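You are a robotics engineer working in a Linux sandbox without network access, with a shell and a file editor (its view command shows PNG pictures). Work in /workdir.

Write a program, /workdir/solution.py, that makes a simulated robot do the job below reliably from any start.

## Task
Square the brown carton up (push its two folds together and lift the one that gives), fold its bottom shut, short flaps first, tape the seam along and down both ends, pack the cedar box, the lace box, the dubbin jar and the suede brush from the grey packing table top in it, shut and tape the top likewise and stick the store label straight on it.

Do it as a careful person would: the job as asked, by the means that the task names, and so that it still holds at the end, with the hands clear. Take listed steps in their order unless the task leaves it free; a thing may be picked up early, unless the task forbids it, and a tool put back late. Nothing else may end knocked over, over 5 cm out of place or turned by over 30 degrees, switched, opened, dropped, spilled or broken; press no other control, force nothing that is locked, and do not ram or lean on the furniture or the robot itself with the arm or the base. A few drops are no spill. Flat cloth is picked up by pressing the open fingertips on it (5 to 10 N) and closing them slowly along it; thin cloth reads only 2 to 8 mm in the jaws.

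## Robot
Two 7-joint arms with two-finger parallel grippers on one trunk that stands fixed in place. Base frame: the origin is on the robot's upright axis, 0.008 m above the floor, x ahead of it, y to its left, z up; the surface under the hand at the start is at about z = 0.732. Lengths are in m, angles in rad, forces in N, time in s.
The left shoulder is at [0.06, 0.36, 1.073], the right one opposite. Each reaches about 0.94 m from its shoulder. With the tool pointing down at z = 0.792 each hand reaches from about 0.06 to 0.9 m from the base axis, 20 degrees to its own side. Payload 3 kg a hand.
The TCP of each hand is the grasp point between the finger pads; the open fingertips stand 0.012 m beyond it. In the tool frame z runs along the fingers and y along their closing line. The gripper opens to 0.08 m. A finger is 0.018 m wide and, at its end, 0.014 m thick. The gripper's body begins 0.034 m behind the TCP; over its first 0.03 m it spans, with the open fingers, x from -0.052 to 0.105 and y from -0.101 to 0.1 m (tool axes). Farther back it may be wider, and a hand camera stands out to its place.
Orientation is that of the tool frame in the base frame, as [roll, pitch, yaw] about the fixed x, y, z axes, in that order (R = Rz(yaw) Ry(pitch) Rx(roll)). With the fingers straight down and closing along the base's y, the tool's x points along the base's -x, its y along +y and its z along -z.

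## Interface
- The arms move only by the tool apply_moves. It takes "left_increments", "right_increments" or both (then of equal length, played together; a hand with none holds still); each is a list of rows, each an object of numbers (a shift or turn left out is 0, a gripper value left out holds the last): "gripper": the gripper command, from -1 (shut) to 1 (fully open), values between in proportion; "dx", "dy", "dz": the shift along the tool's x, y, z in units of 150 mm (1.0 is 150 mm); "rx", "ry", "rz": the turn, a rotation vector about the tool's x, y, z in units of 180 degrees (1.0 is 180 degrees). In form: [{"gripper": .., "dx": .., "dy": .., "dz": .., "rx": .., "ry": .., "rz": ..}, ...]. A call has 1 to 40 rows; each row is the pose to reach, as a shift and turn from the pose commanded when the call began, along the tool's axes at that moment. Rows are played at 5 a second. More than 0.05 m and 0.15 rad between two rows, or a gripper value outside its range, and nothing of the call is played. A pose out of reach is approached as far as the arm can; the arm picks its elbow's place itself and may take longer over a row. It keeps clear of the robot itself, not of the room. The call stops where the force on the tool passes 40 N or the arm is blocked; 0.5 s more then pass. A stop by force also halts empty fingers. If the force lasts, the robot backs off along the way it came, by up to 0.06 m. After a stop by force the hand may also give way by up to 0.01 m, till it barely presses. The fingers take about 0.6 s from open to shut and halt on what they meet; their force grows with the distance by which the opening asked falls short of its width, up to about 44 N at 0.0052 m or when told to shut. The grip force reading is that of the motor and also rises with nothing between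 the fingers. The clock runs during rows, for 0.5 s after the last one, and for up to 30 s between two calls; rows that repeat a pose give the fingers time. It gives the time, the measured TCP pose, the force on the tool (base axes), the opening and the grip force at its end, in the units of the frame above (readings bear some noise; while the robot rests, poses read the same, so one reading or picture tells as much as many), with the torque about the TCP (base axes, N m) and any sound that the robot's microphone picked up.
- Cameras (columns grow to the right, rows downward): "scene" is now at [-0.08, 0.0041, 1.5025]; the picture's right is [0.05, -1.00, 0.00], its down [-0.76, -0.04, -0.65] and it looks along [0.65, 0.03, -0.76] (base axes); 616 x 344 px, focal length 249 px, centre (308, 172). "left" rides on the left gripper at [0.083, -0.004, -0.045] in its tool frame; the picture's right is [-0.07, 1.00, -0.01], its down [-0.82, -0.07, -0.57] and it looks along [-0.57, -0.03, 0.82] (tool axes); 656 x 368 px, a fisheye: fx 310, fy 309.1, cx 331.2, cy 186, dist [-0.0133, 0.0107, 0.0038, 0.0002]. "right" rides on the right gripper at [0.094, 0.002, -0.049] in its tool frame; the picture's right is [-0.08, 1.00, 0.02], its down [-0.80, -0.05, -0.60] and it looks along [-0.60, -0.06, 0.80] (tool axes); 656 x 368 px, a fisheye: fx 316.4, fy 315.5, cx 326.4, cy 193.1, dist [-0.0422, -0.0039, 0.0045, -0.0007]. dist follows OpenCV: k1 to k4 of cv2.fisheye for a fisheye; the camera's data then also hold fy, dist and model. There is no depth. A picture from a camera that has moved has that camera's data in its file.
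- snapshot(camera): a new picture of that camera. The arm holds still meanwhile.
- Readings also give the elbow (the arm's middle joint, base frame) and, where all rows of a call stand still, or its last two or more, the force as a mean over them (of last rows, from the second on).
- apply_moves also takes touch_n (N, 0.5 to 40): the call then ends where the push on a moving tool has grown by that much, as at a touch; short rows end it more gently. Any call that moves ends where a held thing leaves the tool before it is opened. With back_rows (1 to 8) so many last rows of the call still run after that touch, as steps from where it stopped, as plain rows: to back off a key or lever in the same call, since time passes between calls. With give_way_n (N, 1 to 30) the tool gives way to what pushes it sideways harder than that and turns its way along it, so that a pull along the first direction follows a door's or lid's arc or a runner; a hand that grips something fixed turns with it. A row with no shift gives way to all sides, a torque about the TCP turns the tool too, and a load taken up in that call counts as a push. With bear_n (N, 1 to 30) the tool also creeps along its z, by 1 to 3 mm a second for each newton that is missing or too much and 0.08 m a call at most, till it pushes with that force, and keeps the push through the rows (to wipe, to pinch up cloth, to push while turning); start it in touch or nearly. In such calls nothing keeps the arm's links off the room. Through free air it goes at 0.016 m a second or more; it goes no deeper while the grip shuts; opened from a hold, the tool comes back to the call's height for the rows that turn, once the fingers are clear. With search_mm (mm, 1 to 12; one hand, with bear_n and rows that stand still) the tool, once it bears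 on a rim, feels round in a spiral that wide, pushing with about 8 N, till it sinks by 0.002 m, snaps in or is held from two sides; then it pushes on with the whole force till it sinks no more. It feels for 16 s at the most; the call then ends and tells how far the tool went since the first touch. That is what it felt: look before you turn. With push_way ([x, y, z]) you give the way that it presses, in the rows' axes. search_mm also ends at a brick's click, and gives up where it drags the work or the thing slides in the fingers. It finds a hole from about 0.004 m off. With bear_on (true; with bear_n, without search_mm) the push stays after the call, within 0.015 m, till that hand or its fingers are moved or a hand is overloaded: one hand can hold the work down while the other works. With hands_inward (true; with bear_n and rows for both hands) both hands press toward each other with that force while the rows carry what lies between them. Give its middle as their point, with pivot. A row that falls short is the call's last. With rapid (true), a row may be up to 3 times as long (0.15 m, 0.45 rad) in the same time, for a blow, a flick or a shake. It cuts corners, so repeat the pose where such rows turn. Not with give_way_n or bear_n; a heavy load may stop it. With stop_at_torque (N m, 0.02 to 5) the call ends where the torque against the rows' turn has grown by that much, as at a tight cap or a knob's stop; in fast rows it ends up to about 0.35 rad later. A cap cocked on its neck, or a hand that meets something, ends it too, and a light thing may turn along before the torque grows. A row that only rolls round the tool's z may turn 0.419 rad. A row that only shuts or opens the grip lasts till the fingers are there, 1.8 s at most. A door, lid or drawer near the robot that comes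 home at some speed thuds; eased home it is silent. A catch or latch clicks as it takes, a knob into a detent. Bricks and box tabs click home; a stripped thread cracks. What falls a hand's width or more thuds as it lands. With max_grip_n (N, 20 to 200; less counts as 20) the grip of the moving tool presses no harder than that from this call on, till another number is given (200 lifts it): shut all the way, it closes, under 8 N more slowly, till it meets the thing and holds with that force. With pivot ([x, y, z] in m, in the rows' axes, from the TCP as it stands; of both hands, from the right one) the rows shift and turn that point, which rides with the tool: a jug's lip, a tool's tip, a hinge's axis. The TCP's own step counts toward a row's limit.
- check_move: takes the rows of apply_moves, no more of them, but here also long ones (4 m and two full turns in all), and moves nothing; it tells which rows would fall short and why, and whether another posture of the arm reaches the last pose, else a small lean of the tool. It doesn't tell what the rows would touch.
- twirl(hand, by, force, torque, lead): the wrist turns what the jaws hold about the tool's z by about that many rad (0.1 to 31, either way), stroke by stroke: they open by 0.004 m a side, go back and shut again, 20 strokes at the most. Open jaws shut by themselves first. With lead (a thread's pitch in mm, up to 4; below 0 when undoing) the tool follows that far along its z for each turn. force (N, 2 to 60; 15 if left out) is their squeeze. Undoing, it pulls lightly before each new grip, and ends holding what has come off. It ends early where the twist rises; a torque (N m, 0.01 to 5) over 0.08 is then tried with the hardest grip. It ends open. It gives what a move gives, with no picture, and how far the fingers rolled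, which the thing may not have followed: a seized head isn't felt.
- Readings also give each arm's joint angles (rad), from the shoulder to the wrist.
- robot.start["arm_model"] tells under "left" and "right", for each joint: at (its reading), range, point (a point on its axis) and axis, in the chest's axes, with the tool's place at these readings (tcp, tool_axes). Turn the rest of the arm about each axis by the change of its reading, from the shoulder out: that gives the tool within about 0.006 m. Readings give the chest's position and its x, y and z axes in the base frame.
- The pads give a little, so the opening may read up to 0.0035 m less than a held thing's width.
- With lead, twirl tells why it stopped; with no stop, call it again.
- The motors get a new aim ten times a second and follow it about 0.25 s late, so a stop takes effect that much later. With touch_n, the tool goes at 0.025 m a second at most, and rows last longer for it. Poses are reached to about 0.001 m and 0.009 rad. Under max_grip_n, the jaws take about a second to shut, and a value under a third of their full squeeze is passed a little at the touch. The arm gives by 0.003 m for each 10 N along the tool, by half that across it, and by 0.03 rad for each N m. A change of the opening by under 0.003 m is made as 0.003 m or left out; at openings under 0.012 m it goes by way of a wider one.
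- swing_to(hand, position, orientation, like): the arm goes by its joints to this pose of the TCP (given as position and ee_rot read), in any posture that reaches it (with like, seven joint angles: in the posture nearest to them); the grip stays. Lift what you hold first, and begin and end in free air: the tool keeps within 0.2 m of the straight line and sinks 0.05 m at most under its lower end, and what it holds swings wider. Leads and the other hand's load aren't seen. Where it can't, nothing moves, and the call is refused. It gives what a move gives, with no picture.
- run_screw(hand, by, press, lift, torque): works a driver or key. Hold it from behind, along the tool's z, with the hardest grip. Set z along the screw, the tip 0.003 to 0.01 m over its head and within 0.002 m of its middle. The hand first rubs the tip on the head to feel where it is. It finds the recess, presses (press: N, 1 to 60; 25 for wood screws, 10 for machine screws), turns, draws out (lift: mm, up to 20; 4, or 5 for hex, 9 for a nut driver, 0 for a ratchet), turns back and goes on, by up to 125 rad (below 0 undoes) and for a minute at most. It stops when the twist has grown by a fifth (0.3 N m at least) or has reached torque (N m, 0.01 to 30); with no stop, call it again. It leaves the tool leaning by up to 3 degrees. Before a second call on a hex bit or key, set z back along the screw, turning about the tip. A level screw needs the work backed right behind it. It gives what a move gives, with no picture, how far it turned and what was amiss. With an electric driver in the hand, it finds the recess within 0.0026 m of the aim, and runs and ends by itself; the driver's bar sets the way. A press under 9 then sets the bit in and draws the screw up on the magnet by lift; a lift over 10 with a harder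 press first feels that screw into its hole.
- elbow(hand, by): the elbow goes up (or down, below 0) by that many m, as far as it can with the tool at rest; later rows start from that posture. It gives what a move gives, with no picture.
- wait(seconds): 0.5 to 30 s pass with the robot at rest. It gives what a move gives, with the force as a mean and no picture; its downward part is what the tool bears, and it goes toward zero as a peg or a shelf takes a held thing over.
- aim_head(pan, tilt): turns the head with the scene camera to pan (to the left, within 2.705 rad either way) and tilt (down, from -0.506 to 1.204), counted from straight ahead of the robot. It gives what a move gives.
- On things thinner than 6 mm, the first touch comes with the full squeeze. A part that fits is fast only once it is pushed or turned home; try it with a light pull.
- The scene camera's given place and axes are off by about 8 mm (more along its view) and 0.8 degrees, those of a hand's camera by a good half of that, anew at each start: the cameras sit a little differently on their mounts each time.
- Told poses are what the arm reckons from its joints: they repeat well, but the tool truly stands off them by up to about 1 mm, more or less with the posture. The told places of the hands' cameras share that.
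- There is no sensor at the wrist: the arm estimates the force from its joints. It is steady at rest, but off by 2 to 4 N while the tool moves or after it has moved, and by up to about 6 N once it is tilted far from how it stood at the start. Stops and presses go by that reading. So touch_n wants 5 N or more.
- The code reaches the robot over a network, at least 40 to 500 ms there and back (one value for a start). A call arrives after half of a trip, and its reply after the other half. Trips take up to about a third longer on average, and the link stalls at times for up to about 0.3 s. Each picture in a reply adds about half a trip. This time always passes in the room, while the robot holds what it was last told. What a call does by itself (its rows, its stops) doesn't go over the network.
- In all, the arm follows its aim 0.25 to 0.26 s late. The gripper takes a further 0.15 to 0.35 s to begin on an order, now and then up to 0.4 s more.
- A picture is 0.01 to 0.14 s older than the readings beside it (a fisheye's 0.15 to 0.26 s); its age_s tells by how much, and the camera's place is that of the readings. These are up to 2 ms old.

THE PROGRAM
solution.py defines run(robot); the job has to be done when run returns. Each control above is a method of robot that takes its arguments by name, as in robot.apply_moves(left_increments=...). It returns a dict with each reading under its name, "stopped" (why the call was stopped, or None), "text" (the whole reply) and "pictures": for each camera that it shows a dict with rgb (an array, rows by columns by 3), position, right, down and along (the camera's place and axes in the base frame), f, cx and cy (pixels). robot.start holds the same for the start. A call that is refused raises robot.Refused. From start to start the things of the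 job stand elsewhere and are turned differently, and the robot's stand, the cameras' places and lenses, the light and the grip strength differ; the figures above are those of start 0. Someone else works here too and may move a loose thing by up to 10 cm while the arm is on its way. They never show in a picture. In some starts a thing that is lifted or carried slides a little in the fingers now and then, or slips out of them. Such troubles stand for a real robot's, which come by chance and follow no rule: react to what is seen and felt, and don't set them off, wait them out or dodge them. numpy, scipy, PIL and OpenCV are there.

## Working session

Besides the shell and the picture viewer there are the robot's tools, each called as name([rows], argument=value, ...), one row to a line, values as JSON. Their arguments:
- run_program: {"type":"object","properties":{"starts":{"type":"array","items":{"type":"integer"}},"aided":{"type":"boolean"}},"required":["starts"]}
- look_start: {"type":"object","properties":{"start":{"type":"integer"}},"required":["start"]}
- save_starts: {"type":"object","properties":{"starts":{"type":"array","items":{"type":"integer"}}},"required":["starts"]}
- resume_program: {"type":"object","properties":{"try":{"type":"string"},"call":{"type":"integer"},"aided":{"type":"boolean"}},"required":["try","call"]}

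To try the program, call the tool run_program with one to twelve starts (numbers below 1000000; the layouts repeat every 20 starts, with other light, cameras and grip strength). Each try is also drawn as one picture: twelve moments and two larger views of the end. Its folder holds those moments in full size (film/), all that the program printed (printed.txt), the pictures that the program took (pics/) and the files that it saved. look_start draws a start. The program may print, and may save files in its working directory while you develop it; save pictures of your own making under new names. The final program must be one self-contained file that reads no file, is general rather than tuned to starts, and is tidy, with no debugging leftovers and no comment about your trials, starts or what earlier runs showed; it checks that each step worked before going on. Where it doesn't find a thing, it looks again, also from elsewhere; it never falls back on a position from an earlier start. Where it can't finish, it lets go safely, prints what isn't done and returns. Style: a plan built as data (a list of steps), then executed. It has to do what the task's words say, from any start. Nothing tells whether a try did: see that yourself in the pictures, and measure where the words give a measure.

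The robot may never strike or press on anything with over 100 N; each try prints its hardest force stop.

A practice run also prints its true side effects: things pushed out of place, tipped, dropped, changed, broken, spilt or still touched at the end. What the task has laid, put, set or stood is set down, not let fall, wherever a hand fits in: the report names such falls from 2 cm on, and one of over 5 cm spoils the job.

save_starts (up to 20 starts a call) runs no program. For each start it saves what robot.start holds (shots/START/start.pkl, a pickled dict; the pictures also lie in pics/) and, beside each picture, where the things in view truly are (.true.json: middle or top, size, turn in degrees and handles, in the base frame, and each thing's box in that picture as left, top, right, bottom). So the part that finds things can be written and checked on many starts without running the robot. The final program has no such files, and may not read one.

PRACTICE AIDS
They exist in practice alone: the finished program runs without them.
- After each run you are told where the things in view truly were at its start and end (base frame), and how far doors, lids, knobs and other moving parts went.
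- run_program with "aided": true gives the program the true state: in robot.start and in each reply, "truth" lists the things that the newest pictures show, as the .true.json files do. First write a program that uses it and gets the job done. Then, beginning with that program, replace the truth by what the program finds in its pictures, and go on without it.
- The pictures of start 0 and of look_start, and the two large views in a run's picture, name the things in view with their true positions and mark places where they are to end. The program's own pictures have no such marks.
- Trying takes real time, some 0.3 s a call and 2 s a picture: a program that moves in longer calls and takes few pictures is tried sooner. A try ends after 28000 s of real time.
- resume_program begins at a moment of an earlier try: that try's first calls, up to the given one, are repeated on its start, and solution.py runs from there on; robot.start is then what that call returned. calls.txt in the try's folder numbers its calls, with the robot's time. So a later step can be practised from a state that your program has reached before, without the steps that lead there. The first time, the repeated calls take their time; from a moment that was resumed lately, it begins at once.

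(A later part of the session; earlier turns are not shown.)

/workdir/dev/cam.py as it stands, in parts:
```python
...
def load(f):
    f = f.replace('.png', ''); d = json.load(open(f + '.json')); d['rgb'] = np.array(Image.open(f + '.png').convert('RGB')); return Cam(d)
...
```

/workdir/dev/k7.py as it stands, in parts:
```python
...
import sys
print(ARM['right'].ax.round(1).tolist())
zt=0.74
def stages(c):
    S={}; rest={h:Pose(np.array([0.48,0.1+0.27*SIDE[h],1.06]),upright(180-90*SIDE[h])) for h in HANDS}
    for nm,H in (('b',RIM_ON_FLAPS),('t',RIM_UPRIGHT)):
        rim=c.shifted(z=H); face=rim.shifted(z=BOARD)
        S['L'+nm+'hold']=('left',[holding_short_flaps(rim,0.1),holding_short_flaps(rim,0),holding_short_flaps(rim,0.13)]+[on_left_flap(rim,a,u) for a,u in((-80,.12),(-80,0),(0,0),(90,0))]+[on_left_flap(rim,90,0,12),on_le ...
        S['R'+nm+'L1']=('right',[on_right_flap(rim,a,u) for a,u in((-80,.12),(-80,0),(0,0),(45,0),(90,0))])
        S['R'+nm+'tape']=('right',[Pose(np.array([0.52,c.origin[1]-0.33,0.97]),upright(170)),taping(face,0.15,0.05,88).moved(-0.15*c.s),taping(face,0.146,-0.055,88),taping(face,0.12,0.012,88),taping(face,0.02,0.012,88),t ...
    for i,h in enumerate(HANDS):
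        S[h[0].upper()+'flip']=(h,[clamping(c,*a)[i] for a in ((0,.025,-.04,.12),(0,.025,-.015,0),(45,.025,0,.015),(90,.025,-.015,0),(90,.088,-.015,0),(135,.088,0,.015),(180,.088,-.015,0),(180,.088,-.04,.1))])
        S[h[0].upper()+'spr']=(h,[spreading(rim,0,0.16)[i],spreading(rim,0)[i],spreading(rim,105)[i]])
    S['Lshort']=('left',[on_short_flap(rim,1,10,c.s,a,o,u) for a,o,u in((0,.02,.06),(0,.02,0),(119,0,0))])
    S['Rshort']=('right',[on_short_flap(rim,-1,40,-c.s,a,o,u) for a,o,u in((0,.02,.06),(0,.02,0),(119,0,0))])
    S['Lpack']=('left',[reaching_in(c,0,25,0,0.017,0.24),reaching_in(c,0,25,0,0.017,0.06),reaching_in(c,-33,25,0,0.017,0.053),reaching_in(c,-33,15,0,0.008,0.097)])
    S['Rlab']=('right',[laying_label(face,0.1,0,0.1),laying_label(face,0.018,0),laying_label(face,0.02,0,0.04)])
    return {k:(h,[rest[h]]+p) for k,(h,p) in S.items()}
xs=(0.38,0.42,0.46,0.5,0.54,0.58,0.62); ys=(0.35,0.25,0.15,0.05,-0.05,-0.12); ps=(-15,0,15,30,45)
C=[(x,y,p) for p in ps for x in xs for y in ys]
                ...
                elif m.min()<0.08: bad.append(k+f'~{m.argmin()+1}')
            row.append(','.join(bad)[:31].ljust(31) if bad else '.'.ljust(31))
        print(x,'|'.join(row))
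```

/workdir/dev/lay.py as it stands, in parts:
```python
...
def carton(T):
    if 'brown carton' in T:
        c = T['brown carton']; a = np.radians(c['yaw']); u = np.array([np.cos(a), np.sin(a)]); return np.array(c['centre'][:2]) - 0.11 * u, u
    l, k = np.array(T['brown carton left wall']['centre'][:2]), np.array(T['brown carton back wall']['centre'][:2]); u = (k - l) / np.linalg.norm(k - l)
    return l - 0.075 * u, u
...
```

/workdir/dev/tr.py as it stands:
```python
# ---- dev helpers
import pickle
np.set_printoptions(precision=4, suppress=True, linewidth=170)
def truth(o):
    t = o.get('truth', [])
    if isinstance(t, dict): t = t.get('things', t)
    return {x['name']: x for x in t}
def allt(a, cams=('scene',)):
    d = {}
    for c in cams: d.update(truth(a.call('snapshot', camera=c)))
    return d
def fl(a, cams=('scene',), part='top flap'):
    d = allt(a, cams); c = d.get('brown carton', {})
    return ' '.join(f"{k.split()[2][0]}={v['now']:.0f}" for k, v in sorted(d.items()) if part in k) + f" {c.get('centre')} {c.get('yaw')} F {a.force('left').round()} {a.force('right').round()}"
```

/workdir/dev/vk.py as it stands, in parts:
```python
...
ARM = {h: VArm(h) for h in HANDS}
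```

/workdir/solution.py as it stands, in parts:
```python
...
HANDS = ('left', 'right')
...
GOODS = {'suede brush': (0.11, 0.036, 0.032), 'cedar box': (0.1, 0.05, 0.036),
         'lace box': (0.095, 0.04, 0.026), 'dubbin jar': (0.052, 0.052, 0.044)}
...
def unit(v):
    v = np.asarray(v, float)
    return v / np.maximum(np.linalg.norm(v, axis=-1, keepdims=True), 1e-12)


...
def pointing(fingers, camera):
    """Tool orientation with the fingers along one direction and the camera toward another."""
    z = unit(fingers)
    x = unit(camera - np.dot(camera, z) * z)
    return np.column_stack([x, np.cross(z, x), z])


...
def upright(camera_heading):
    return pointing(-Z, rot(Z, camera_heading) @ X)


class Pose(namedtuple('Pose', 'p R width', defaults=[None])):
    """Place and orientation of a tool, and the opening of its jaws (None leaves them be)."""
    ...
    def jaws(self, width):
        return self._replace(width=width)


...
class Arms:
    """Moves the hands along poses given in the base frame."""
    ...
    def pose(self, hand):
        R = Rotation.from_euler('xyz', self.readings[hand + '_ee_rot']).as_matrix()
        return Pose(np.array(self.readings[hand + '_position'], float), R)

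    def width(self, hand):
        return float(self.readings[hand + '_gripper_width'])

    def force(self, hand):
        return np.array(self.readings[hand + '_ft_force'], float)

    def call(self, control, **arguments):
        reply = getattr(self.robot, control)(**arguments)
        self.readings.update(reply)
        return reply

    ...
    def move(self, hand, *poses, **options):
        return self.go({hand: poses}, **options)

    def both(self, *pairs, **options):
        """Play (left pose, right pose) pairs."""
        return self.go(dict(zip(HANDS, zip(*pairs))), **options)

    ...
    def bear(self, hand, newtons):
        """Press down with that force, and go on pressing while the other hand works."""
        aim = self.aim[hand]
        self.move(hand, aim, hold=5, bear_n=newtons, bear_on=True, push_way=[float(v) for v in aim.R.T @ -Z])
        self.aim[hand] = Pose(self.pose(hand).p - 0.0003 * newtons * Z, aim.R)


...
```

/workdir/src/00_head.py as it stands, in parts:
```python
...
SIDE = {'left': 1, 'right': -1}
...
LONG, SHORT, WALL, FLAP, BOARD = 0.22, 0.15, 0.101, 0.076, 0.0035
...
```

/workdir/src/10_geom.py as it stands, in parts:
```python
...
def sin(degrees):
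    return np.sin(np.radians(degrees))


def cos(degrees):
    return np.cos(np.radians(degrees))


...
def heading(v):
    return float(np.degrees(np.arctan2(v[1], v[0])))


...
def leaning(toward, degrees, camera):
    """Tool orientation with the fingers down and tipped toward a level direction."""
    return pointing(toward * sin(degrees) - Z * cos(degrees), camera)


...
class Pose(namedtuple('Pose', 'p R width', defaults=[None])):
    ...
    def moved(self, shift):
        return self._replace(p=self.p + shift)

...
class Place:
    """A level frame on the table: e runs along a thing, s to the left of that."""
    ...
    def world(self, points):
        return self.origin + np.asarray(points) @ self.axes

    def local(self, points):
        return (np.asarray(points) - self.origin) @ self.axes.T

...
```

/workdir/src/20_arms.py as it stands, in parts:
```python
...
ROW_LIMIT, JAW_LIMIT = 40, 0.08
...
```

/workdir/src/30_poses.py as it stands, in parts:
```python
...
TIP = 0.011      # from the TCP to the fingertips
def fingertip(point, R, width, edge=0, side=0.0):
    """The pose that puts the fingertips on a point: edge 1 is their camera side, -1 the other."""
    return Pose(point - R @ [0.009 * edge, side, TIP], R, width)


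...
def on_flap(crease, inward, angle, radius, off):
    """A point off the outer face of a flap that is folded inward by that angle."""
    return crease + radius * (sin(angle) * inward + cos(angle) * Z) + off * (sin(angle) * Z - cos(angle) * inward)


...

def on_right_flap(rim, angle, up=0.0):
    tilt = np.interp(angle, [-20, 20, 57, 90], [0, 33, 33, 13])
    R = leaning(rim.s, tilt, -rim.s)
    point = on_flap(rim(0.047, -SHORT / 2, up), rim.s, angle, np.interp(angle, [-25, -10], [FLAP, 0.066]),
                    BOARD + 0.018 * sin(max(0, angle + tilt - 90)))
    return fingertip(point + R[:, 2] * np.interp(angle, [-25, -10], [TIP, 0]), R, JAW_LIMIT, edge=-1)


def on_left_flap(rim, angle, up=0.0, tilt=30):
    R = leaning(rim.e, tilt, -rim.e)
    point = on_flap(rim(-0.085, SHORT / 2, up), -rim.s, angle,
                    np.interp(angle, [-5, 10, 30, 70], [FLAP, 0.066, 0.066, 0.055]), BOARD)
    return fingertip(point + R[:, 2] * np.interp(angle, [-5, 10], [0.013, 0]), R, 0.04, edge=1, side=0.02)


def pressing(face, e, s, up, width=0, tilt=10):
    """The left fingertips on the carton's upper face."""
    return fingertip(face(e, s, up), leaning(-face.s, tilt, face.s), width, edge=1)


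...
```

```bash
cd /workdir
python3 - <<'E'
s=open('/workdir/src/30_poses.py').read()
a=s.index('def on_right_flap'); b=s.index('def pressing')
s=s[:a]+'''def on_long_flap(rim, hand, angle, up=0.0):
    """A hand on the long flap on its side. The right one ends nearly upright, to hold the carton."""
    inward = -SIDE[hand] * rim.s
    e, last_tilt = {'left': (0.0, 33), 'right': (0.02, 13)}[hand]
    tilt = np.interp(angle, [-20, 20, 57, 90], [0, 33, 33, last_tilt])
    R = leaning(inward, tilt, -inward)
    radius = np.interp(angle, [-25, -10, 50, 90], [FLAP, 0.066, 0.066, 0.055])
    point = on_flap(rim(e, SIDE[hand] * SHORT / 2, up), inward, angle, radius,
                    BOARD + 0.018 * sin(max(0, angle + tilt - 90)))
    return fingertip(point + R[:, 2] * np.interp(angle, [-25, -10], [TIP, 0]), R, JAW_LIMIT, edge=-1)


def holding_long_flaps(face, up, width):
    return fingertip(face(-0.07, 0, up), leaning(face.e, 10, -face.e), width, edge=1)


'''+s[b:]
open('/workdir/src/30_poses.py','w').write(s)
s=open('/workdir/dev/k7.py').read()
s=s.replace("[on_left_flap(rim,a,u) for","[on_long_flap(rim,'left',a,u) for").replace("[on_left_flap(rim,90,0,12),on_left_flap(rim,90,0.06,12).moved(0.2*c.s),","[holding_long_flaps(face,0.1,0),holding_long_flaps(face,0,0),holding_long_flaps(face,0.06,0).moved(0.2*c.s+0.03*c.e),").replace("on_right_flap(rim,a,u)","on_long_flap(rim,'right',a,u)").replace('>0.70','>0.712')
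s=s.replace("xs=(0.38,0.42,0.46,0.5,0.54,0.58,0.62); ys=(0.35,0.25,0.15,0.05,-0.05,-0.12); ps=(-15,0,15,30,45)","xs=(0.42,0.45,0.48,0.51,0.54,0.57,0.6,0.63); ys=(0.32,0.25,0.18,0.11,0.04,-0.03); ps=(-8,0,8,16)")
s=s.replace("print(ARM['right'].ax.round(1).tolist())\n","").replace("[:31].ljust(31)","[:26].ljust(26)").replace("ljust(31)","ljust(26)")
open('/workdir/dev/k7.py','w').write(s)
E
cd dev; python3 k7.py
```

```text
psi -8    y= (0.32, 0.25, 0.18, 0.11, 0.04, -0.03)
0.63 RbL1!W,Rbtape!W,RtL1!W,Rtt|Rbtape!W,Rttape!W         |.                         |Lshort!W                  |Lshort!W                  |Lshort!W,Lpack!W          
0.6 RbL1!W,Rbtape!W,RtL1!W,Rtt|Rbtape!W,Rttape!W         |.                         |.                         |Lshort!W                  |Lshort!W                  
0.57 Rbtape!W,Rttape!W         |Rbtape~5                  |.                         |.                         |.                         |Lshort!W                  
0.54 Rbtape!5,Rttape!W         |Rbtape~5,Rttape~5         |Rbtape~5,Rttape~5         |.                         |.                         |Rbtape~4,Rttape~4         
0.51 Rbtape!5,Rttape!5         |Rbtape!5,Rttape!5         |Rbtape!5,Rttape~5         |Rbtape~5,Rttape~5         |.                         |Rbtape!4,Rttape~4         
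0.48 Rbtape!5,Rttape!5         |Rbtape!5,Rttape!5         |Rbtape!5,Rttape!5         |Rbtape!5,Rttape!5         |Rbtape~5,Rttape~5         |Rbtape!4,Rttape!4         
0.45 Lbhold~4,Rbtape!5,Lthold~4|Lbhold~4,Rbtape!5,Lthold~4|Rbtape!5,Rttape!5         |Rbtape!5,Rttape!5         |Rbtape!5,Rttape!5         |Rbtape!4,Rttape!4         
0.42 Lbhold!4,Rbtape!5,Lthold!4|Lbhold!4,Rbtape!5,Lthold!4|Lbhold~4,Rbtape!5,Lthold~4|Rbtape!5,Lthold~4,Rttape!5|Rbtape!5,Rttape!5         |Rbtape!4,Rttape!4,Rflip~4 
psi 0    y= (0.32, 0.25, 0.18, 0.11, 0.04, -0.03)
0.63 RbL1!W,Rbtape!W,RtL1!W,Rtt|Rbtape!W,Rttape!W         |Rbtape!W,Rttape!W         |Rttape!W,Lshort!W         |Lshort!W                  |Lshort!W,Lpack!W          
0.6 RbL1!W,Rbtape!W,RtL1!W,Rtt|Rbtape!W,Rttape!W         |Rttape!W                  |.                         |Lshort!W                  |Lshort!W                  
0.57 RbL1!W,Rbtape!W,RtL1!W,Rtt|Rbtape!W,Rttape!W         |.                         |.                         |.                         |Rbtape~4,Lshort!W         
0.54 Rbtape!W,Rttape!W         |.                         |.                         |.                         |.                         |Rbtape!4,Rttape~4         
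0.51 Rbtape!W,Rttape!W         |.                         |.                         |.                         |Rbtape~4                  |Rbtape!4,Rttape!4         
0.48 Rbtape~5                  |.                         |.                         |.                         |Rbtape~4,Rttape~4         |Rbtape!4,Rttape!4         
0.45 Lbhold~4,Rbtape~5,Lthold~4|Lbhold~4,Rbtape~5,Lthold~4|Rbtape~5,Lthold~4,Rttape~5|.                         |Rbtape!4,Rttape~4         |Rbtape!4,Rttape!4         
0.42 Lbhold!4,Rbtape!5,Lthold!4|Lbhold!4,Rbtape!5,Lthold!4|Lbhold~4,Rbtape!5,Lthold!4|Lbhold~4,Rbtape!5,Lthold~4|Rbtape!4,Lthold~4,Rttape!4|Rbtape!4,Rttape!4         
psi 8    y= (0.32, 0.25, 0.18, 0.11, 0.04, -0.03)
0.63 RbL1!W,Rbtape!W,RtL1!W,Rtt|RbL1!W,Rbtape!W,RtL1!W,Rtt|Rbtape!W,Rttape!W         |Rbtape!W,Rttape!W         |Rbtape!W,Rttape!W,Lshort!W|Rbtape!W,Rttape!W,Lshort!W
0.6 RbL1!W,Rbtape!W,RtL1!W,Rtt|Rbtape!W,Rttape!W         |Rbtape!W,Rttape!W         |Rbtape!W,Rttape!W         |.                         |Lshort!W                  
0.57 RbL1!W,Rbtape!W,RtL1!W,Rtt|Rbtape!W,Rttape!W         |Rbtape!W,Rttape!W         |.                         |.                         |Rbtape~4                  
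0.54 Rbtape!W,Rttape!W         |Rbtape!W,Rttape!W         |.                         |.                         |.                         |Rbtape!4,Rttape~4         
0.51 Rbtape!W,Rttape!W         |.                         |.                         |.                         |Rbtape~4                  |Rbtape!4,Rttape~4         
0.48 Rbtape!W,Lthold~4,Rttape!W|Lthold~4                  |.                         |.                         |Rbtape!4,Rttape~4         |Rbtape!4,Rttape!4         
0.45 Lbhold~4,Lthold!4         |Lbhold~4,Lthold!4         |Lbhold~4,Lthold!4         |Lthold~4                  |Rbtape!4,Rttape!4         |Rbtape!2,Rttape!4         
0.42 Lbhold!4,Lthold!4         |Lbhold!4,Lthold!4         |Lbhold!4,Lthold!4         |Lbhold~4,Rbtape~4,Lthold!4|Lbhold~4,Rbtape!4,Lthold~4|Rbtape!2,Rttape!4,Rshort~4
psi 16    y= (0.32, 0.25, 0.18, 0.11, 0.04, -0.03)
0.63 RbL1!W,Rbtape!W,RtL1!W,Rtt|RbL1!W,Rbtape!W,RtL1!W,Rtt|Rbtape!W,Rttape!W         |Rbtape!W,Rttape!W         |Rbtape!W,Rttape!W,Lshort!W|Rbtape!W,Rttape!W,Lshort!W
0.6 RbL1!W,Rbtape!W,RtL1!W,Rtt|Rbtape!W,Rttape!W         |Rbtape!W,Rttape!W         |Rbtape!W,Rttape!W         |Rbtape!W,Rttape!W         |Rbtape!W,Rttape!W,Lshort!W
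0.57 RbL1!W,Rbtape!W,RtL1!W,Rtt|Rbtape!W,Rttape!W         |Rbtape!W,Rttape!W         |Rbtape!W,Rttape!W         |.                         |.                         
0.54 RbL1!W,Rbtape!W,RtL1!W,Rtt|Rbtape!W,Rttape!W         |Rbtape!W,Rttape!W         |.                         |.                         |Rbtape~4,Rshort~6         
0.51 Rbtape!W,Rttape!W         |Rbtape!W,Rttape!W         |.                         |.                         |Rbtape~4                  |Rbtape!4,Rttape~4,Rshort~6
0.48 Rbtape!W,Lthold~4,Rttape!W|Lbhold~4,Lthold~4,Rttape!W|Lbhold~4,Lthold~4         |Lthold~4                  |Rbtape!4,Rttape~4         |Rbtape!4,Rttape!4,Rshort~6
0.45 Lbhold~4,Rbtape!W,Lthold!4|Lbhold~4,Lthold!4         |Lbhold~4,Lthold!4,Lflip~4 |Lbhold~4,Rbtape~4,Lthold!4|Rbtape!4,Lthold~4,Rttape~4|Rbtape!4,Rttape!4,Rshort~6
0.42 Lbhold!4,Rbtape!W,Lthold!4|Lbhold!4,Lthold!4,Lflip~4,|Lbhold!4,Lthold!4,Lflip!4,|Lbhold!4,Rbtape~4,Lthold!4|Lbhold~4,Rbtape!4,Lthold!4|Rbtape!2,Rttape!4,Lflip~4,
```

```bash
cd /workdir
cat > src/40_camera.py <<'E'
# ---------------------------------------------------------------- cameras

class View:
    """One picture, with the camera's place corrected by its mounting error (shift, then turn)."""

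    def __init__(self, name, picture, errors, tool=None):
        self.name, self.errors, self.tool = name, errors, tool
        self.rgb = np.asarray(picture['rgb'], np.float32)
        self.told_position = np.array(picture['position'], float)
        self.told_axes = np.array([picture['right'], picture['down'], picture['along']], float)
        self.focal = np.array([picture['f'], picture.get('fy', picture['f'])], float)
        self.centre = np.array([picture['cx'], picture['cy']], float)
        self.fisheye = np.r_[1, picture['dist']][::-1] if 'dist' in picture else None

    @property
    def position(self):
        return self.told_position + self.errors[self.name][:3] @ self.told_axes

    @property
    def axes(self):
        return Rotation.from_rotvec(self.errors[self.name][3:]).as_matrix() @ self.told_axes

    def pixels(self, points):
        q = (np.asarray(points, float) - self.position) @ self.axes.T
        if self.fisheye is None:
            return q[..., :2] / np.maximum(q[..., 2:], 0.01) * self.focal + self.centre
        off_axis = np.arctan2(np.hypot(q[..., 0], q[..., 1]), q[..., 2])[..., None]
        return unit(q[..., :2]) * off_axis * np.polyval(self.fisheye, np.minimum(off_axis, 1.3) ** 2) * self.focal + self.centre


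E
cat > dev/rec.py <<'E'
REC = []
def rec(a, tag, cams):
    d = {}
    for c in cams:
        o = a.call('snapshot', camera=c); p = dict(o['pictures'][c]); p['rgb'] = cv2.imencode('.png', np.ascontiguousarray(p['rgb']))[1]
        REC.append(dict(tag=tag, cam=c, pic=p, tool=tuple(a.pose(c).jaws(a.width(c))) if c in HANDS else None, truth=truth(o))); d.update(truth(o))
    pickle.dump(REC, open('rec.pkl', 'wb'))
    return d
E
cat > dev/e40.py <<'E'
def run(robot):
    a = Arms(robot)
    a.both([Pose(np.array([0.38, 0.47 * SIDE[h], 1.15]), upright(180), 0.08) for h in HANDS], hold=1)
    d = rec(a, 'park', ('left', 'right', 'scene')); d = {**truth(robot.start), **d}
    zt = d['red tape gun']['foot_top_z'][0]
    l, k = np.array(d['brown carton left wall']['centre']), np.array(d['brown carton back wall']['centre']); u = unit((k - l) * [1, 1, 0]); c = l + 0.11 * u; c[2] = zt
    w = np.cross(Z, unit(c * [1, 1, 0])); f = np.cross(w, Z)
    a.both([Pose(c + SIDE[h] * 0.17 * w - 0.04 * f + 0.3 * Z, leaning(-SIDE[h] * w, 5, SIDE[h] * w)) for h in HANDS], hold=1)
    rec(a, 'side', HANDS)
    a.both([Pose(c + SIDE[h] * 0.135 * w - 0.1 * f + 0.27 * Z, pointing(-Z, -f)) for h in HANDS], hold=1)
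    rec(a, 'front', HANDS)
    p = Pose(c + 0.06 * Z, pointing(-Z, w), 0)
    a.move('right', Pose(np.array([0.45, c[1] - 0.4, 1.05]), upright(180)))
    a.move('left', p.moved(0.05 * Z), p.moved(-0.02 * Z)); t = a.move('left', p.moved(-0.055 * Z), step=0.002, touch_n=6)
    print(t, 'touch', round(a.pose('left').p[2] - zt, 4), a.force('left'), a.readings['stopped'][:200])
    a.bear('left', 8); print('bear', round(a.pose('left').p[2] - zt, 4), a.force('left'))
    a.move('left', p.moved(0.1 * Z))
    print({k: v for r in REC for k, v in r['truth'].items() if 'carton' not in k and k not in GOODS and 'gun' not in k and 'store label' not in k})
E
cat src/[0-3]*.py dev/tr.py dev/rec.py dev/e40.py > solution.py
```

```text
(no output)
```

run_program(starts=[22,27], aided=true)

```text
start 22: the program ran to its end; ended at 23 s after 15 calls; force stops 0; side effects: none; picture: runs/066_start22/film.png
truly, at the start (base frame, m): brown carton middle [0.48, 0.045, 0.747], turned -123.0 degrees; cedar box middle [0.675, 0.282, 0.764], turned -102.0 degrees; brown carton inside top [0.442, 0.069, 0.824], turned -123.0 degrees; lace box middle [0.53, 0.223, 0.759], turned 180.0 degrees; dubbin jar middle [0.372, 0.351, 0.768], turned 45.0 degrees; suede brush middle [0.531, 0.36, 0.762], turned 37.0 degrees; store label middle [0.42, -0.533, 0.821], turned -97.0 degrees; leaflet middle [0.757, -0.115, 0.878], turned -107.0 degrees; brown carton left bottom flap middle [0.428, 0.121, 0.754], turned to 0.0 degrees (shut 90.0, open 0.0); brown carton back top flap middle [0.472, -0.129, 0.757], turned to 0.0 degrees (shut 90.0, open 0.0); brown carton front top flap middle [0.554, -0.004, 0.747], turned to 0.0 degrees (shut 90.0, open 0.0); brown carton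 left top flap middle [0.57, 0.028, 0.754], turned to 0.0 degrees (shut 90.0, open 0.0); brown carton front bottom flap middle [0.405, 0.093, 0.747], turned to 0.0 degrees (shut 90.0, open 0.0); brown carton left wall middle [0.499, 0.074, 0.754], turned to 2.0 degrees (shut 90.0, open 0.0); brown carton back wall middle [0.398, -0.081, 0.757], turned to 178.0 degrees (shut 90.0, open 0.0); red tape gun middle [0.412, -0.326, 0.775], turned -23.0 degrees
truly, at the end (base frame, m): cedar box middle [0.675, 0.282, 0.764], turned -102.0 degrees; brown carton inside top [0.443, 0.069, 0.824], turned -123.0 degrees; lace box middle [0.53, 0.223, 0.759], turned 180.0 degrees; dubbin jar middle [0.372, 0.351, 0.768], turned 45.0 degrees; suede brush middle [0.531, 0.36, 0.762], turned 37.0 degrees; store label middle [0.42, -0.533, 0.821], turned -97.0 degrees; brown carton back wall middle [0.398, -0.081, 0.757], turned to 178.0 degrees (shut 90.0, open 0.0); brown carton left wall middle [0.499, 0.074, 0.754], turned to 2.0 degrees (shut 90.0, open 0.0); brown carton back bottom flap middle [0.324, -0.032, 0.757], turned to 0.0 degrees (shut 90.0, open 0.0); brown carton back top flap middle [0.472, -0.13, 0.757], turned to 0.0 degrees (shut 90.0, open 0.0); brown carton right wall middle [0.379, -0.11, 0.75], turned to 2.0 degrees (shut 90.0, open 0.0); brown carton front bottom flap middle [0.406, 0.093, 0.747], turned to 0.0 degrees (shut 90.0, open 0.0); brown carton front top flap middle [0.554, -0.004, 0.747], turned to 0.0 degrees (shut 90.0, open 0.0); brown carton left bottom flap middle [0.428, 0.12, 0.754], turned to 0.0 degrees (shut 90.0, open 0.0); brown carton left top flap middle [0.57, 0.027, 0.754], turned to 0.0 degrees (shut 90.0, open 0.0); brown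 carton right bottom flap middle [0.308, -0.064, 0.75], turned to -0.0 degrees (shut 90.0, open 0.0)
truly, parts that move: brown carton left bottom flap turns from 90 (shut) to 0 (open) degrees: 0 at the start, 0 to 0 on the way, 0 at the end; brown carton back top flap turns from 90 (shut) to 0 (open) degrees: 0 at the start, 0 to 0 on the way, 0 at the end; brown carton front top flap turns from 90 (shut) to 0 (open) degrees: 0 at the start, 0 to 0 on the way, 0 at the end; brown carton left top flap turns from 90 (shut) to 0 (open) degrees: 0 at the start, 0 to 0 on the way, 0 at the end; brown carton front bottom flap turns from 90 (shut) to 0 (open) degrees: 0 at the start, 0 to 0 on the way, 0 at the end; brown carton left wall turns from 90 (shut) to 0 (open) degrees: 2 at the start, 2 to 2 on the way, 2 at the end; brown carton back wall turns from 90 (shut) to 0 (open) degrees: 178 at the start, 178 to 178 on the way, 178 at the end; brown carton right top flap turns from 90 (shut) to 0 (open) degrees: -0 at the start, -0 to -0 on the way, -0 at the end
True touch 0.0247 [-0.2  0.5  0. ] stopped in row 10 (left hand): the force on the tool changed by as much as was asked; the commanded pose now lies on the row's line, as far along as the tool got
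bear 0.0246 [-2.9  3.1  9.9]
{'label feeder': {'name': 'label feeder', 'centre': [0.457, -0.537, 0.783], 'size': [0.12, 0.118, 0.075], 'yaw': -97.0, 'tilt': 0, 'foot_top_z': [0.746, 0.821]}}

start 27: the program ran to its end; ended at 24 s after 15 calls; force stops 0; side effects: none; picture: runs/066_start27/film.png
truly, at the start (base frame, m): brown carton middle [0.619, 0.074, 0.738], turned -108.0 degrees; cedar box middle [0.618, 0.253, 0.754], turned -11.0 degrees; brown carton inside top [0.577, 0.088, 0.815], turned -108.0 degrees; lace box middle [0.812, 0.264, 0.749], turned 60.0 degrees; dubbin jar middle [0.523, 0.325, 0.758], turned -73.0 degrees; suede brush middle [0.61, 0.429, 0.752], turned 66.0 degrees; store label middle [0.693, -0.465, 0.811], turned -92.0 degrees; brown carton back bottom flap middle [0.488, -0.041, 0.747], turned to 0.0 degrees (shut 90.0, open 0.0); brown carton back wall middle [0.572, -0.069, 0.747], turned to 178.0 degrees (shut 90.0, open 0.0); brown carton front bottom flap middle [0.535, 0.101, 0.738], turned to 0.0 degrees (shut 90.0, open 0.0); brown carton left bottom flap middle [0.549, 0.134, 0.744], turned to 0.0 degrees (shut 90.0, open 0.0); brown carton back top flap middle [0.657, -0.096, 0.747], turned to 0.0 degrees (shut 90.0, open 0.0); brown carton left wall middle [0.63, 0.107, 0.744], turned to 2.0 degrees (shut 90.0, open 0.0); brown carton front top flap middle [0.703, 0.046, 0.738], turned to 0.0 degrees (shut 90.0, open 0.0); brown carton left top flap middle [0.711, 0.081, 0.744], turned to 0.0 degrees (shut 90.0, open 0.0); red tape gun middle [0.63, -0.315, 0.765], turned 35.0 degrees
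truly, at the end (base frame, m): cedar box middle [0.618, 0.253, 0.754], turned -11.0 degrees; brown carton inside top [0.577, 0.088, 0.815], turned -108.0 degrees; lace box middle [0.812, 0.264, 0.749], turned 60.0 degrees; dubbin jar middle [0.523, 0.325, 0.758], turned -73.0 degrees; suede brush middle [0.61, 0.429, 0.752], turned 66.0 degrees; store label middle [0.693, -0.465, 0.811], turned -92.0 degrees; brown carton back wall middle [0.573, -0.069, 0.747], turned to 178.0 degrees (shut 90.0, open 0.0); brown carton left wall middle [0.63, 0.107, 0.744], turned to 2.0 degrees (shut 90.0, open 0.0); brown carton back bottom flap middle [0.488, -0.041, 0.747], turned to 0.0 degrees (shut 90.0, open 0.0); brown carton back top flap middle [0.657, -0.096, 0.747], turned to 0.0 degrees (shut 90.0, open 0.0); brown carton right wall middle [0.562, -0.102, 0.741], turned to 2.0 degrees (shut 90.0, open 0.0); brown carton front bottom flap middle [0.535, 0.101, 0.738], turned to 0.0 degrees (shut 90.0, open 0.0); brown carton front top flap middle [0.704, 0.046, 0.738], turned to 0.0 degrees (shut 90.0, open 0.0); brown carton left bottom flap middle [0.55, 0.134, 0.744], turned to 0.0 degrees (shut 90.0, open 0.0); brown carton left top flap middle [0.711, 0.081, 0.744], turned to 0.0 degrees (shut 90.0, open 0.0); brown carton right bottom flap middle [0.481, -0.076, 0.741], turned to -0.0 degrees (shut 90.0, open 0.0)
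truly, parts that move: brown carton back bottom flap turns from 90 (shut) to 0 (open) degrees: 0 at the start, 0 to 0 on the way, 0 at the end; brown carton back wall turns from 90 (shut) to 0 (open) degrees: 178 at the start, 178 to 178 on the way, 178 at the end; brown carton front bottom flap turns from 90 (shut) to 0 (open) degrees: 0 at the start, 0 to 0 on the way, 0 at the end; brown carton left bottom flap turns from 90 (shut) to 0 (open) degrees: 0 at the start, 0 to 0 on the way, 0 at the end; brown carton back top flap turns from 90 (shut) to 0 (open) degrees: 0 at the start, 0 to 0 on the way, 0 at the end; brown carton left wall turns from 90 (shut) to 0 (open) degrees: 2 at the start, 2 to 2 on the way, 2 at the end; brown carton front top flap turns from 90 (shut) to 0 (open) degrees: 0 at the start, 0 to 0 on the way, 0 at the end; brown carton left top flap turns from 90 (shut) to 0 (open) degrees: 0 at the start, 0 to 0 on the way, 0 at the end
True touch 0.0254 [-1.9  0.9 -0.3] stopped in row 10 (left hand): the force on the tool changed by as much as was asked; the commanded pose now lies on the row's line, as far along as the tool got
bear 0.0253 [-5.1  1.5  9.1]
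{}
```

```bash
cd /workdir; ls runs | tail -2; ls -la runs/066*; nproc; ps aux --sort=-%cpu | head -5 | cut -c1-150
```

```text
066_start22
066_start27
runs/066_start22:
total 3616
drwxr-xr-x  4 agent agent    4096 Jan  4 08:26 .
drwxr-xr-x 69 agent agent    4096 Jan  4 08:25 ..
-rw-r--r--  1 agent agent     293 Jan  1  1970 calls.txt
drwxr-xr-x  2 agent agent    4096 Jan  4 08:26 film
-rw-r--r--  1 agent agent 1151167 Jan  1  1970 film.png
drwxr-xr-x  2 agent agent    4096 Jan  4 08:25 pics
-rw-r--r--  1 agent agent     388 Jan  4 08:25 printed.txt
-rw-r--r--  1 agent agent 2498985 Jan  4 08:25 rec.pkl
-rw-r--r--  1 agent agent   18124 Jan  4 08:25 solution.py

runs/066_start27:
total 3628
drwxr-xr-x  4 agent agent    4096 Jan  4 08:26 .
drwxr-xr-x 69 agent agent    4096 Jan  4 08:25 ..
-rw-r--r--  1 agent agent     293 Jan  1  1970 calls.txt
drwxr-xr-x  2 agent agent    4096 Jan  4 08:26 film
-rw-r--r--  1 agent agent 1167300 Jan  1  1970 film.png
drwxr-xr-x  2 agent agent    4096 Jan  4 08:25 pics
-rw-r--r--  1 agent agent     229 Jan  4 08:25 printed.txt
-rw-r--r--  1 agent agent 2502133 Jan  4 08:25 rec.pkl
-rw-r--r--  1 agent agent   18124 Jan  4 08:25 solution.py
2
USER       PID %CPU %MEM    VSZ   RSS TTY      STAT START   TIME COMMAND
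root         1  0.2  0.3  67932 15476 ?        S<Ll 07:06   0:12 /process_api --firecracker-init --addr 0.0.0.0:2024 --max-ws-buffer-size 32768 --bloc
root      1714  0.2  0.0      0     0 ?        I    07:55   0:04 [kdamond.0]
root      2529  0.0  0.0      0     0 ?        I    08:21   0:00 [kworker/1:2-virtio_vsock]
```

```bash
cd /workdir; cat > dev/d.py <<'E'
"""offline access to src + recordings"""
import glob, pickle, sys, os, shutil
from PIL import Image
exec(''.join(open(f).read() for f in sorted(glob.glob('/workdir/src/[0-7]*.py'))))
np.set_printoptions(precision=4, suppress=True, linewidth=200)
def keep():
    for f in glob.glob('/workdir/runs/*/rec.pkl'):
        shutil.move(f, '/workdir/data/' + f.split('/')[-2] + '.pkl')
def recs(name):
    keep(); R = pickle.load(open(sorted(glob.glob(f'/workdir/data/{name}*.pkl'))[0], 'rb'))
    for r in R:
        if 'pic' in r: r['pic']['rgb'] = cv2.imdecode(r['pic']['rgb'], 1)
    return R
def save(ims, f='/tmp/a.png', cols=None):
    cols = cols or len(ims); w = max(i.shape[1] for i in ims); h = max(i.shape[0] for i in ims)
    W = np.zeros((h * ((len(ims) + cols - 1) // cols), w * cols, 3), np.uint8)
    for i, im in enumerate(ims):
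        im = np.clip(im, 0, 255); W[(i // cols) * h:(i // cols) * h + im.shape[0], (i % cols) * w:(i % cols) * w + im.shape[1]] = im if im.ndim == 3 else im[..., None]
    Image.fromarray(W).save(f)
E
cd dev; python3 -c "
from d import *
R=recs('066_start22')+recs('066_start27')[:5]
save([r['pic']['rgb'] for r in R],cols=3)"; df -h /workdir | tail -1
```

```text
/dev/vda        252G  1.7G   80G   3% /
```

View /tmp/a.png

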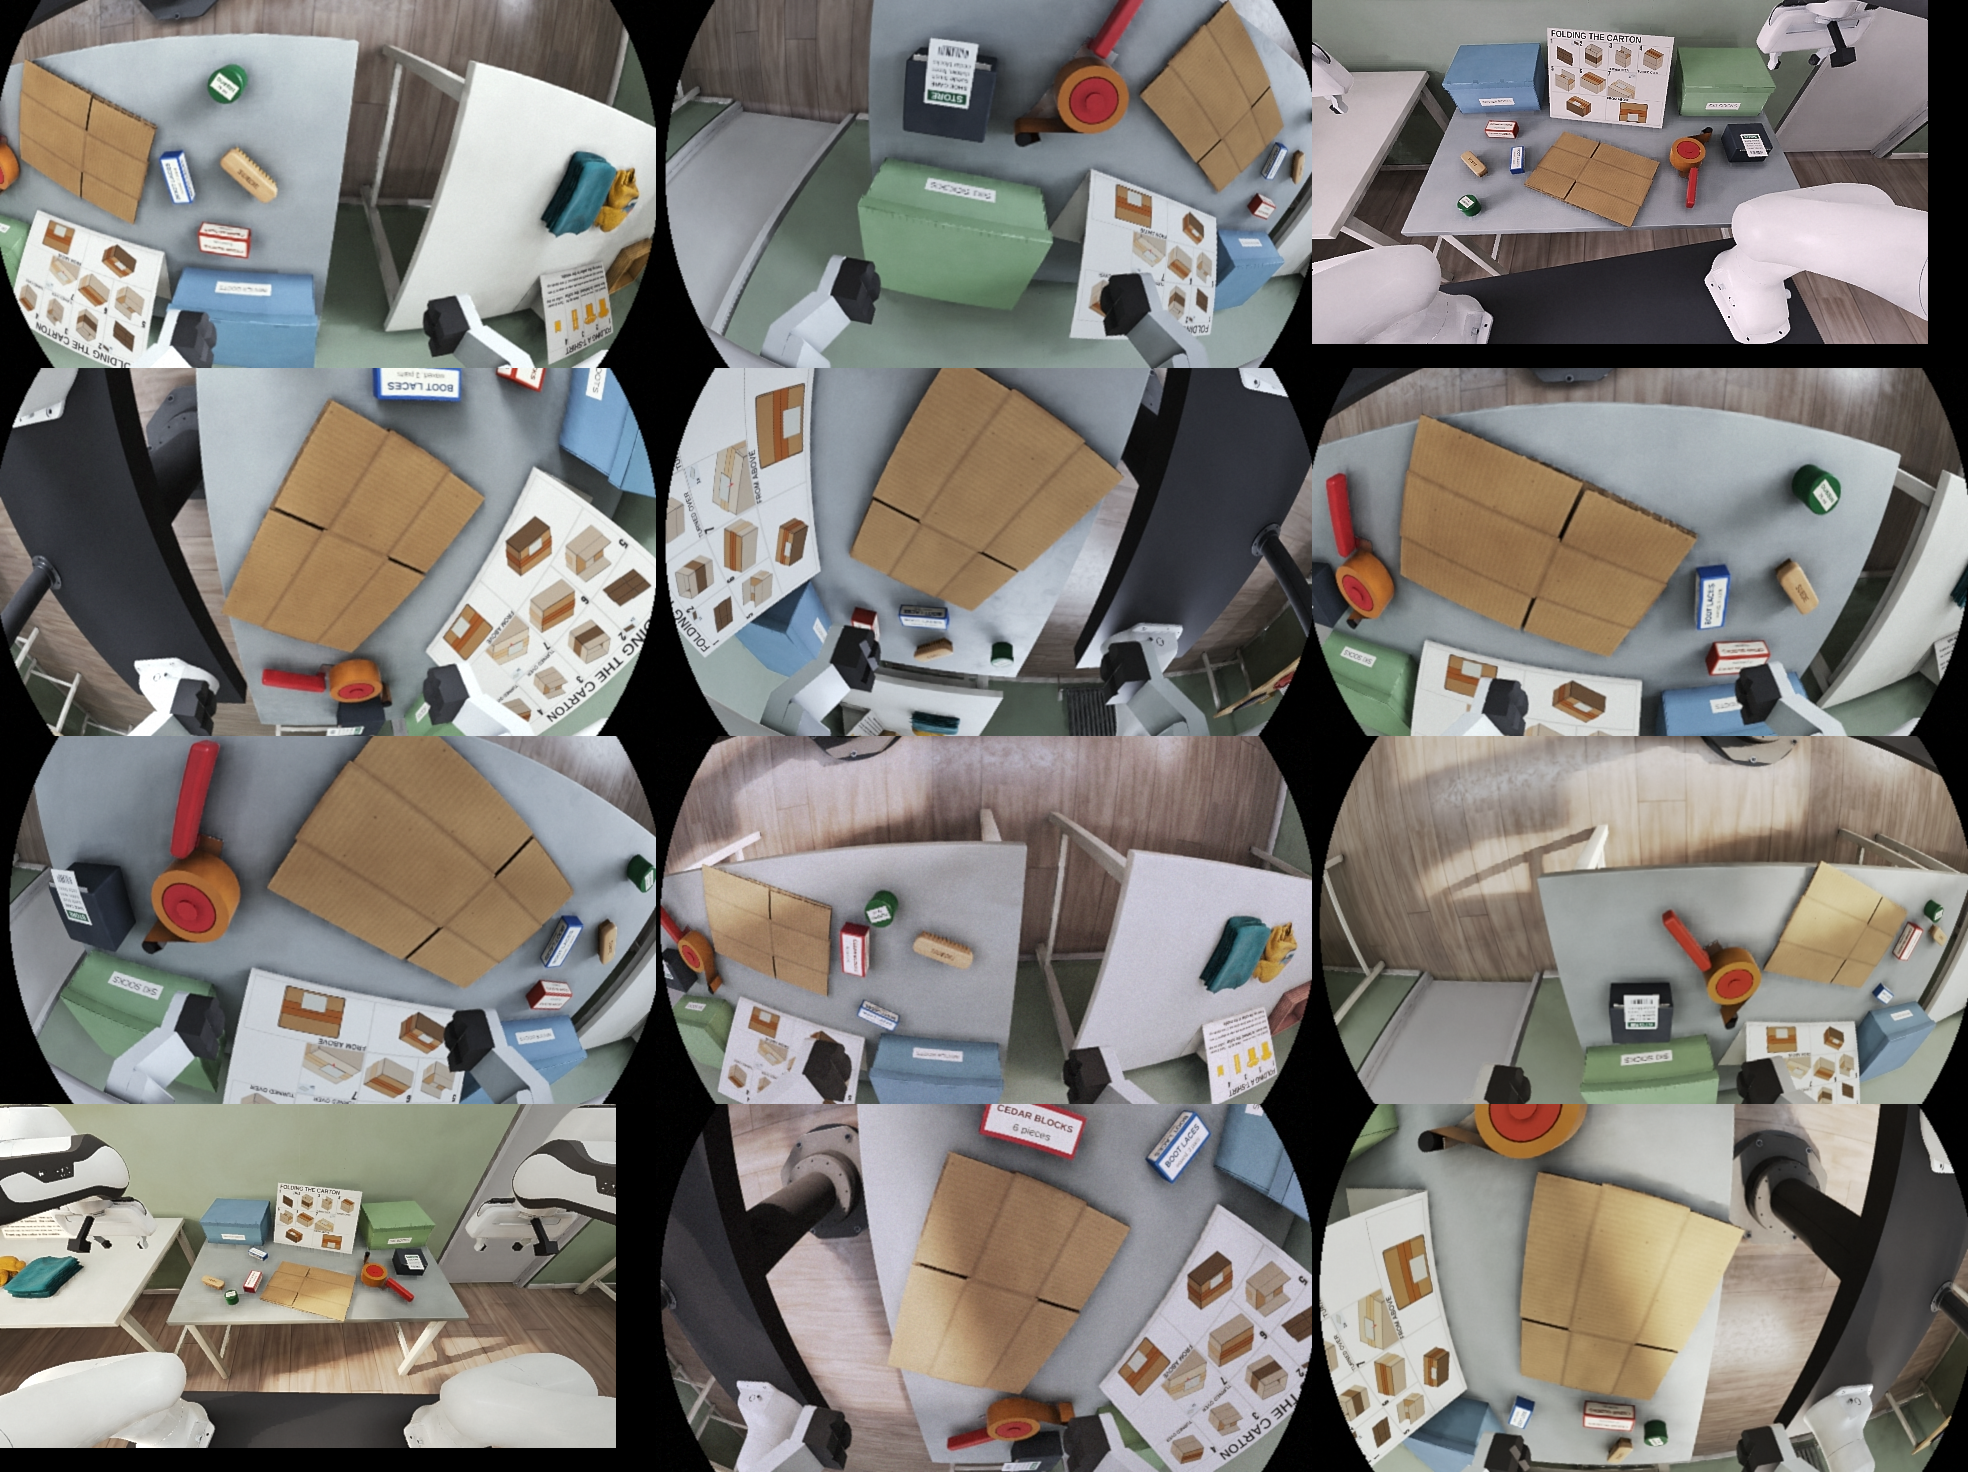

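```bash
cd /workdir/dev; cat >> d.py <<'E'
import json
def shot(k):
    S = pickle.load(open(f'/workdir/shots/{k}/start.pkl', 'rb')); T = {}
    for c in ('right', 'left', 'scene'):
        d = json.load(open(f'/workdir/shots/{k}/pics/000_{c}.true.json'))
        for x in (d if isinstance(d, list) else d.get('things', d)): T[x['name']] = x
    return [dict(tag='park', cam=c, pic=S['pictures'][c], truth=T, tool=None if c == 'scene' else (np.array(S[c + '_position']), Rotation.from_euler('xyz', S[c + '_ee_rot']).as_matrix(), 0.08)) for c in ('left', 'right', 'scene')]
def views(R):
    E = {c: np.zeros(6) for c in ('left', 'right', 'scene')}
    return [View(r['cam'], r['pic'], E, r['tool'] and Pose(*r['tool'])) for r in R]
def alltruth(R): return {k: v for r in R for k, v in r['truth'].items()}
def true_flat(T):
    zt = T['red tape gun']['foot_top_z'][0]
    l, k = np.array(T['brown carton left wall']['centre']), np.array(T['brown carton back wall']['centre']); u = unit((k - l) * [1, 1, 0]); c = l + 0.11 * u; c[2] = zt
    return Place(c, heading(u))
E
cat > /tmp/s.py <<'E'
import sys; sys.path.insert(0,'/workdir/dev')
from d import *
out={}
for k in range(20):
    R=shot(k); T=alltruth(R); F=true_flat(T); zt=F.origin[2]
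    for v in views(R):
        g=np.array([[x,y,zt] for x in np.arange(.5,.78,.01) for y in np.arange(-.35,.45,.01)]); l=F.local(g); g=g[(abs(l[:,0])>.21)|(abs(l[:,1])>.15)]
        def S(P):
            p=v.pixels(P).round().astype(int); m=(p>=0).all(1)&(p[:,0]<v.rgb.shape[1])&(p[:,1]<v.rgb.shape[0])&(np.linalg.norm(p-v.centre,axis=1)<300); p=p[m]; return v.rgb[p[:,1],p[:,0]]+1
        t=S(g); w=np.median(t/t.mean(1,keepdims=True),0); lum=np.median(t.mean(1))
        def add(n,P,top=None):
            c=S(P)/w
            if len(c)<len(P)*0.9: return
            m=c.mean(1); f=np.c_[(c[:,0]-c[:,1])/m,(c[:,1]-c[:,2])/m,m/lum]
            if top: f=f[np.argsort(-np.hypot(f[:,0],f[:,1]))[:int(len(f)*top)]]
            out.setdefault((n,v.name=='scene'),[]).append(np.median(f,0))
        G=lambda a,b:np.array([[x,y,0] for x in np.linspace(-a,a,25) for y in np.linspace(-b,b,25)])
        add('card',F.world(G(.15,.1))+.012*Z)
        c=t/w; m=c.mean(1); f=np.c_[(c[:,0]-c[:,1])/m,(c[:,1]-c[:,2])/m,m/lum]; out.setdefault(('tab-',v.name=='scene'),[]).append(np.percentile(f,15,0)); out.setdefault(('tab+',v.name=='scene'),[]).append(np.percentile(f,75,0)); out.setdefault(('wb',v.name=='scene'),[]).append(w)
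        for n in GOODS:
            if n in T: x=T[n]; add(n,Place(x['centre'],x['yaw']).world(G(x['size'][0]/2,x['size'][1]/2))+x['size'][2]/2*Z,0.2 if 'brush' not in n else 0.6)
        x=T['red tape gun']; P=Place(x['centre'],x['yaw']); add('hub',P(.035,.0075,.029)+G(.012,.012)); a=np.arange(0,360,10); add('roll',P(.035,.0075,.025)+.047*np.c_[cos(a),sin(a),0*a])
        if 'store label' in T: x=T['store label']; P=Place(x['centre'],x['yaw']); add('feeder',P.world(G(.04,.008)+[0,.067,0]))
for k,v in sorted(out.items()): v=np.array(v); print(k,len(v),*[f'{n} {v[:,i].min():.2f} {np.median(v[:,i]):.2f} {v[:,i].max():.2f} |' for i,n in enumerate(('r-g','g-b','lum'))])
E
python3 /tmp/s.py
```

```text
('card', False) 26 r-g 0.08 0.31 0.37 | g-b 0.24 0.33 0.47 | lum 0.72 0.90 1.16 |
('card', True) 20 r-g 0.07 0.29 0.38 | g-b 0.27 0.32 0.44 | lum 0.73 0.88 1.11 |
('cedar box', False) 29 r-g 0.14 0.83 1.23 | g-b 0.00 0.11 0.22 | lum 0.50 0.70 1.05 |
('cedar box', True) 20 r-g 0.07 0.50 1.39 | g-b 0.02 0.09 0.22 | lum 0.41 0.66 1.37 |
('dubbin jar', False) 26 r-g -0.94 -0.72 -0.19 | g-b 0.20 0.60 0.81 | lum 0.31 0.41 0.65 |
('dubbin jar', True) 20 r-g -1.12 -0.68 -0.17 | g-b 0.20 0.56 1.50 | lum 0.14 0.30 0.60 |
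('feeder', False) 16 r-g -0.12 -0.05 0.05 | g-b -0.18 -0.12 0.04 | lum 0.23 0.45 0.55 |
('feeder', True) 20 r-g -0.11 -0.04 0.01 | g-b -0.18 -0.12 -0.04 | lum 0.29 0.40 0.52 |
('hub', False) 23 r-g 1.16 1.41 1.66 | g-b -0.18 0.13 0.31 | lum 0.47 0.61 0.82 |
('hub', True) 20 r-g 1.34 1.48 1.65 | g-b -0.07 0.09 0.41 | lum 0.40 0.56 0.74 |
('lace box', False) 35 r-g -0.34 -0.18 -0.05 | g-b -0.81 -0.34 -0.11 | lum 0.34 0.71 1.18 |
('lace box', True) 20 r-g -0.28 -0.06 0.01 | g-b -0.44 -0.16 -0.08 | lum 0.28 0.64 1.38 |
('roll', False) 19 r-g 0.44 0.58 0.72 | g-b 0.42 0.54 0.69 | lum 0.60 0.78 0.96 |
('roll', True) 20 r-g 0.52 0.66 0.91 | g-b 0.25 0.46 0.64 | lum 0.47 0.65 0.84 |
('suede brush', False) 22 r-g 0.08 0.19 0.32 | g-b 0.18 0.27 0.37 | lum 0.82 1.13 1.37 |
('suede brush', True) 20 r-g 0.06 0.21 0.31 | g-b 0.17 0.28 0.33 | lum 0.70 1.04 1.34 |
('tab+', False) 40 r-g 0.01 0.02 0.48 | g-b 0.01 0.02 0.20 | lum 1.03 1.11 1.37 |
('tab+', True) 20 r-g 0.01 0.02 0.09 | g-b 0.01 0.02 0.08 | lum 1.04 1.12 1.37 |
('tab-', False) 40 r-g -0.06 -0.02 -0.01 | g-b -0.07 -0.02 -0.01 | lum 0.31 0.60 0.86 |
('tab-', True) 20 r-g -0.05 -0.02 -0.01 | g-b -0.06 -0.02 -0.01 | lum 0.45 0.62 0.83 |
('wb', False) 40 r-g 0.89 1.01 1.12 | g-b 0.96 1.01 1.06 | lum 0.86 0.98 1.07 |
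('wb', True) 20 r-g 0.92 1.02 1.12 | g-b 0.97 1.01 1.05 | lum 0.89 0.97 1.03 |
```

save_starts(starts=[40,41,42,43,44,45,46,47,48,49,50,51,52,53,54,55,56,57,58,59])

```text
shots/40: start.pkl, pics/000_scene.true.json, pics/000_right.true.json, pics/000_left.true.json
shots/41: start.pkl, pics/000_scene.true.json, pics/000_right.true.json, pics/000_left.true.json
shots/42: start.pkl, pics/000_scene.true.json, pics/000_right.true.json, pics/000_left.true.json
shots/43: start.pkl, pics/000_scene.true.json, pics/000_right.true.json, pics/000_left.true.json
shots/44: start.pkl, pics/000_scene.true.json, pics/000_right.true.json, pics/000_left.true.json
shots/45: start.pkl, pics/000_scene.true.json, pics/000_right.true.json, pics/000_left.true.json
shots/46: start.pkl, pics/000_scene.true.json, pics/000_right.true.json, pics/000_left.true.json
shots/47: start.pkl, pics/000_scene.true.json, pics/000_right.true.json, pics/000_left.true.json
shots/48: start.pkl, pics/000_scene.true.json, pics/000_right.true.json, pics/000_left.true.json
shots/49: start.pkl, pics/000_scene.true.json, pics/000_right.true.json, pics/000_left.true.json
shots/50: start.pkl, pics/000_scene.true.json, pics/000_right.true.json, pics/000_left.true.json
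shots/51: start.pkl, pics/000_scene.true.json, pics/000_right.true.json, pics/000_left.true.json
shots/52: start.pkl, pics/000_scene.true.json, pics/000_right.true.json, pics/000_left.true.json
shots/53: start.pkl, pics/000_scene.true.json, pics/000_right.true.json, pics/000_left.true.json
shots/54: start.pkl, pics/000_scene.true.json, pics/000_right.true.json, pics/000_left.true.json
shots/55: start.pkl, pics/000_scene.true.json, pics/000_right.true.json, pics/000_left.true.json
shots/56: start.pkl, pics/000_scene.true.json, pics/000_right.true.json, pics/000_left.true.json
shots/57: start.pkl, pics/000_scene.true.json, pics/000_right.true.json, pics/000_left.true.json
shots/58: start.pkl, pics/000_scene.true.json, pics/000_right.true.json, pics/000_left.true.json
shots/59: start.pkl, pics/000_scene.true.json, pics/000_right.true.json, pics/000_left.true.json
```

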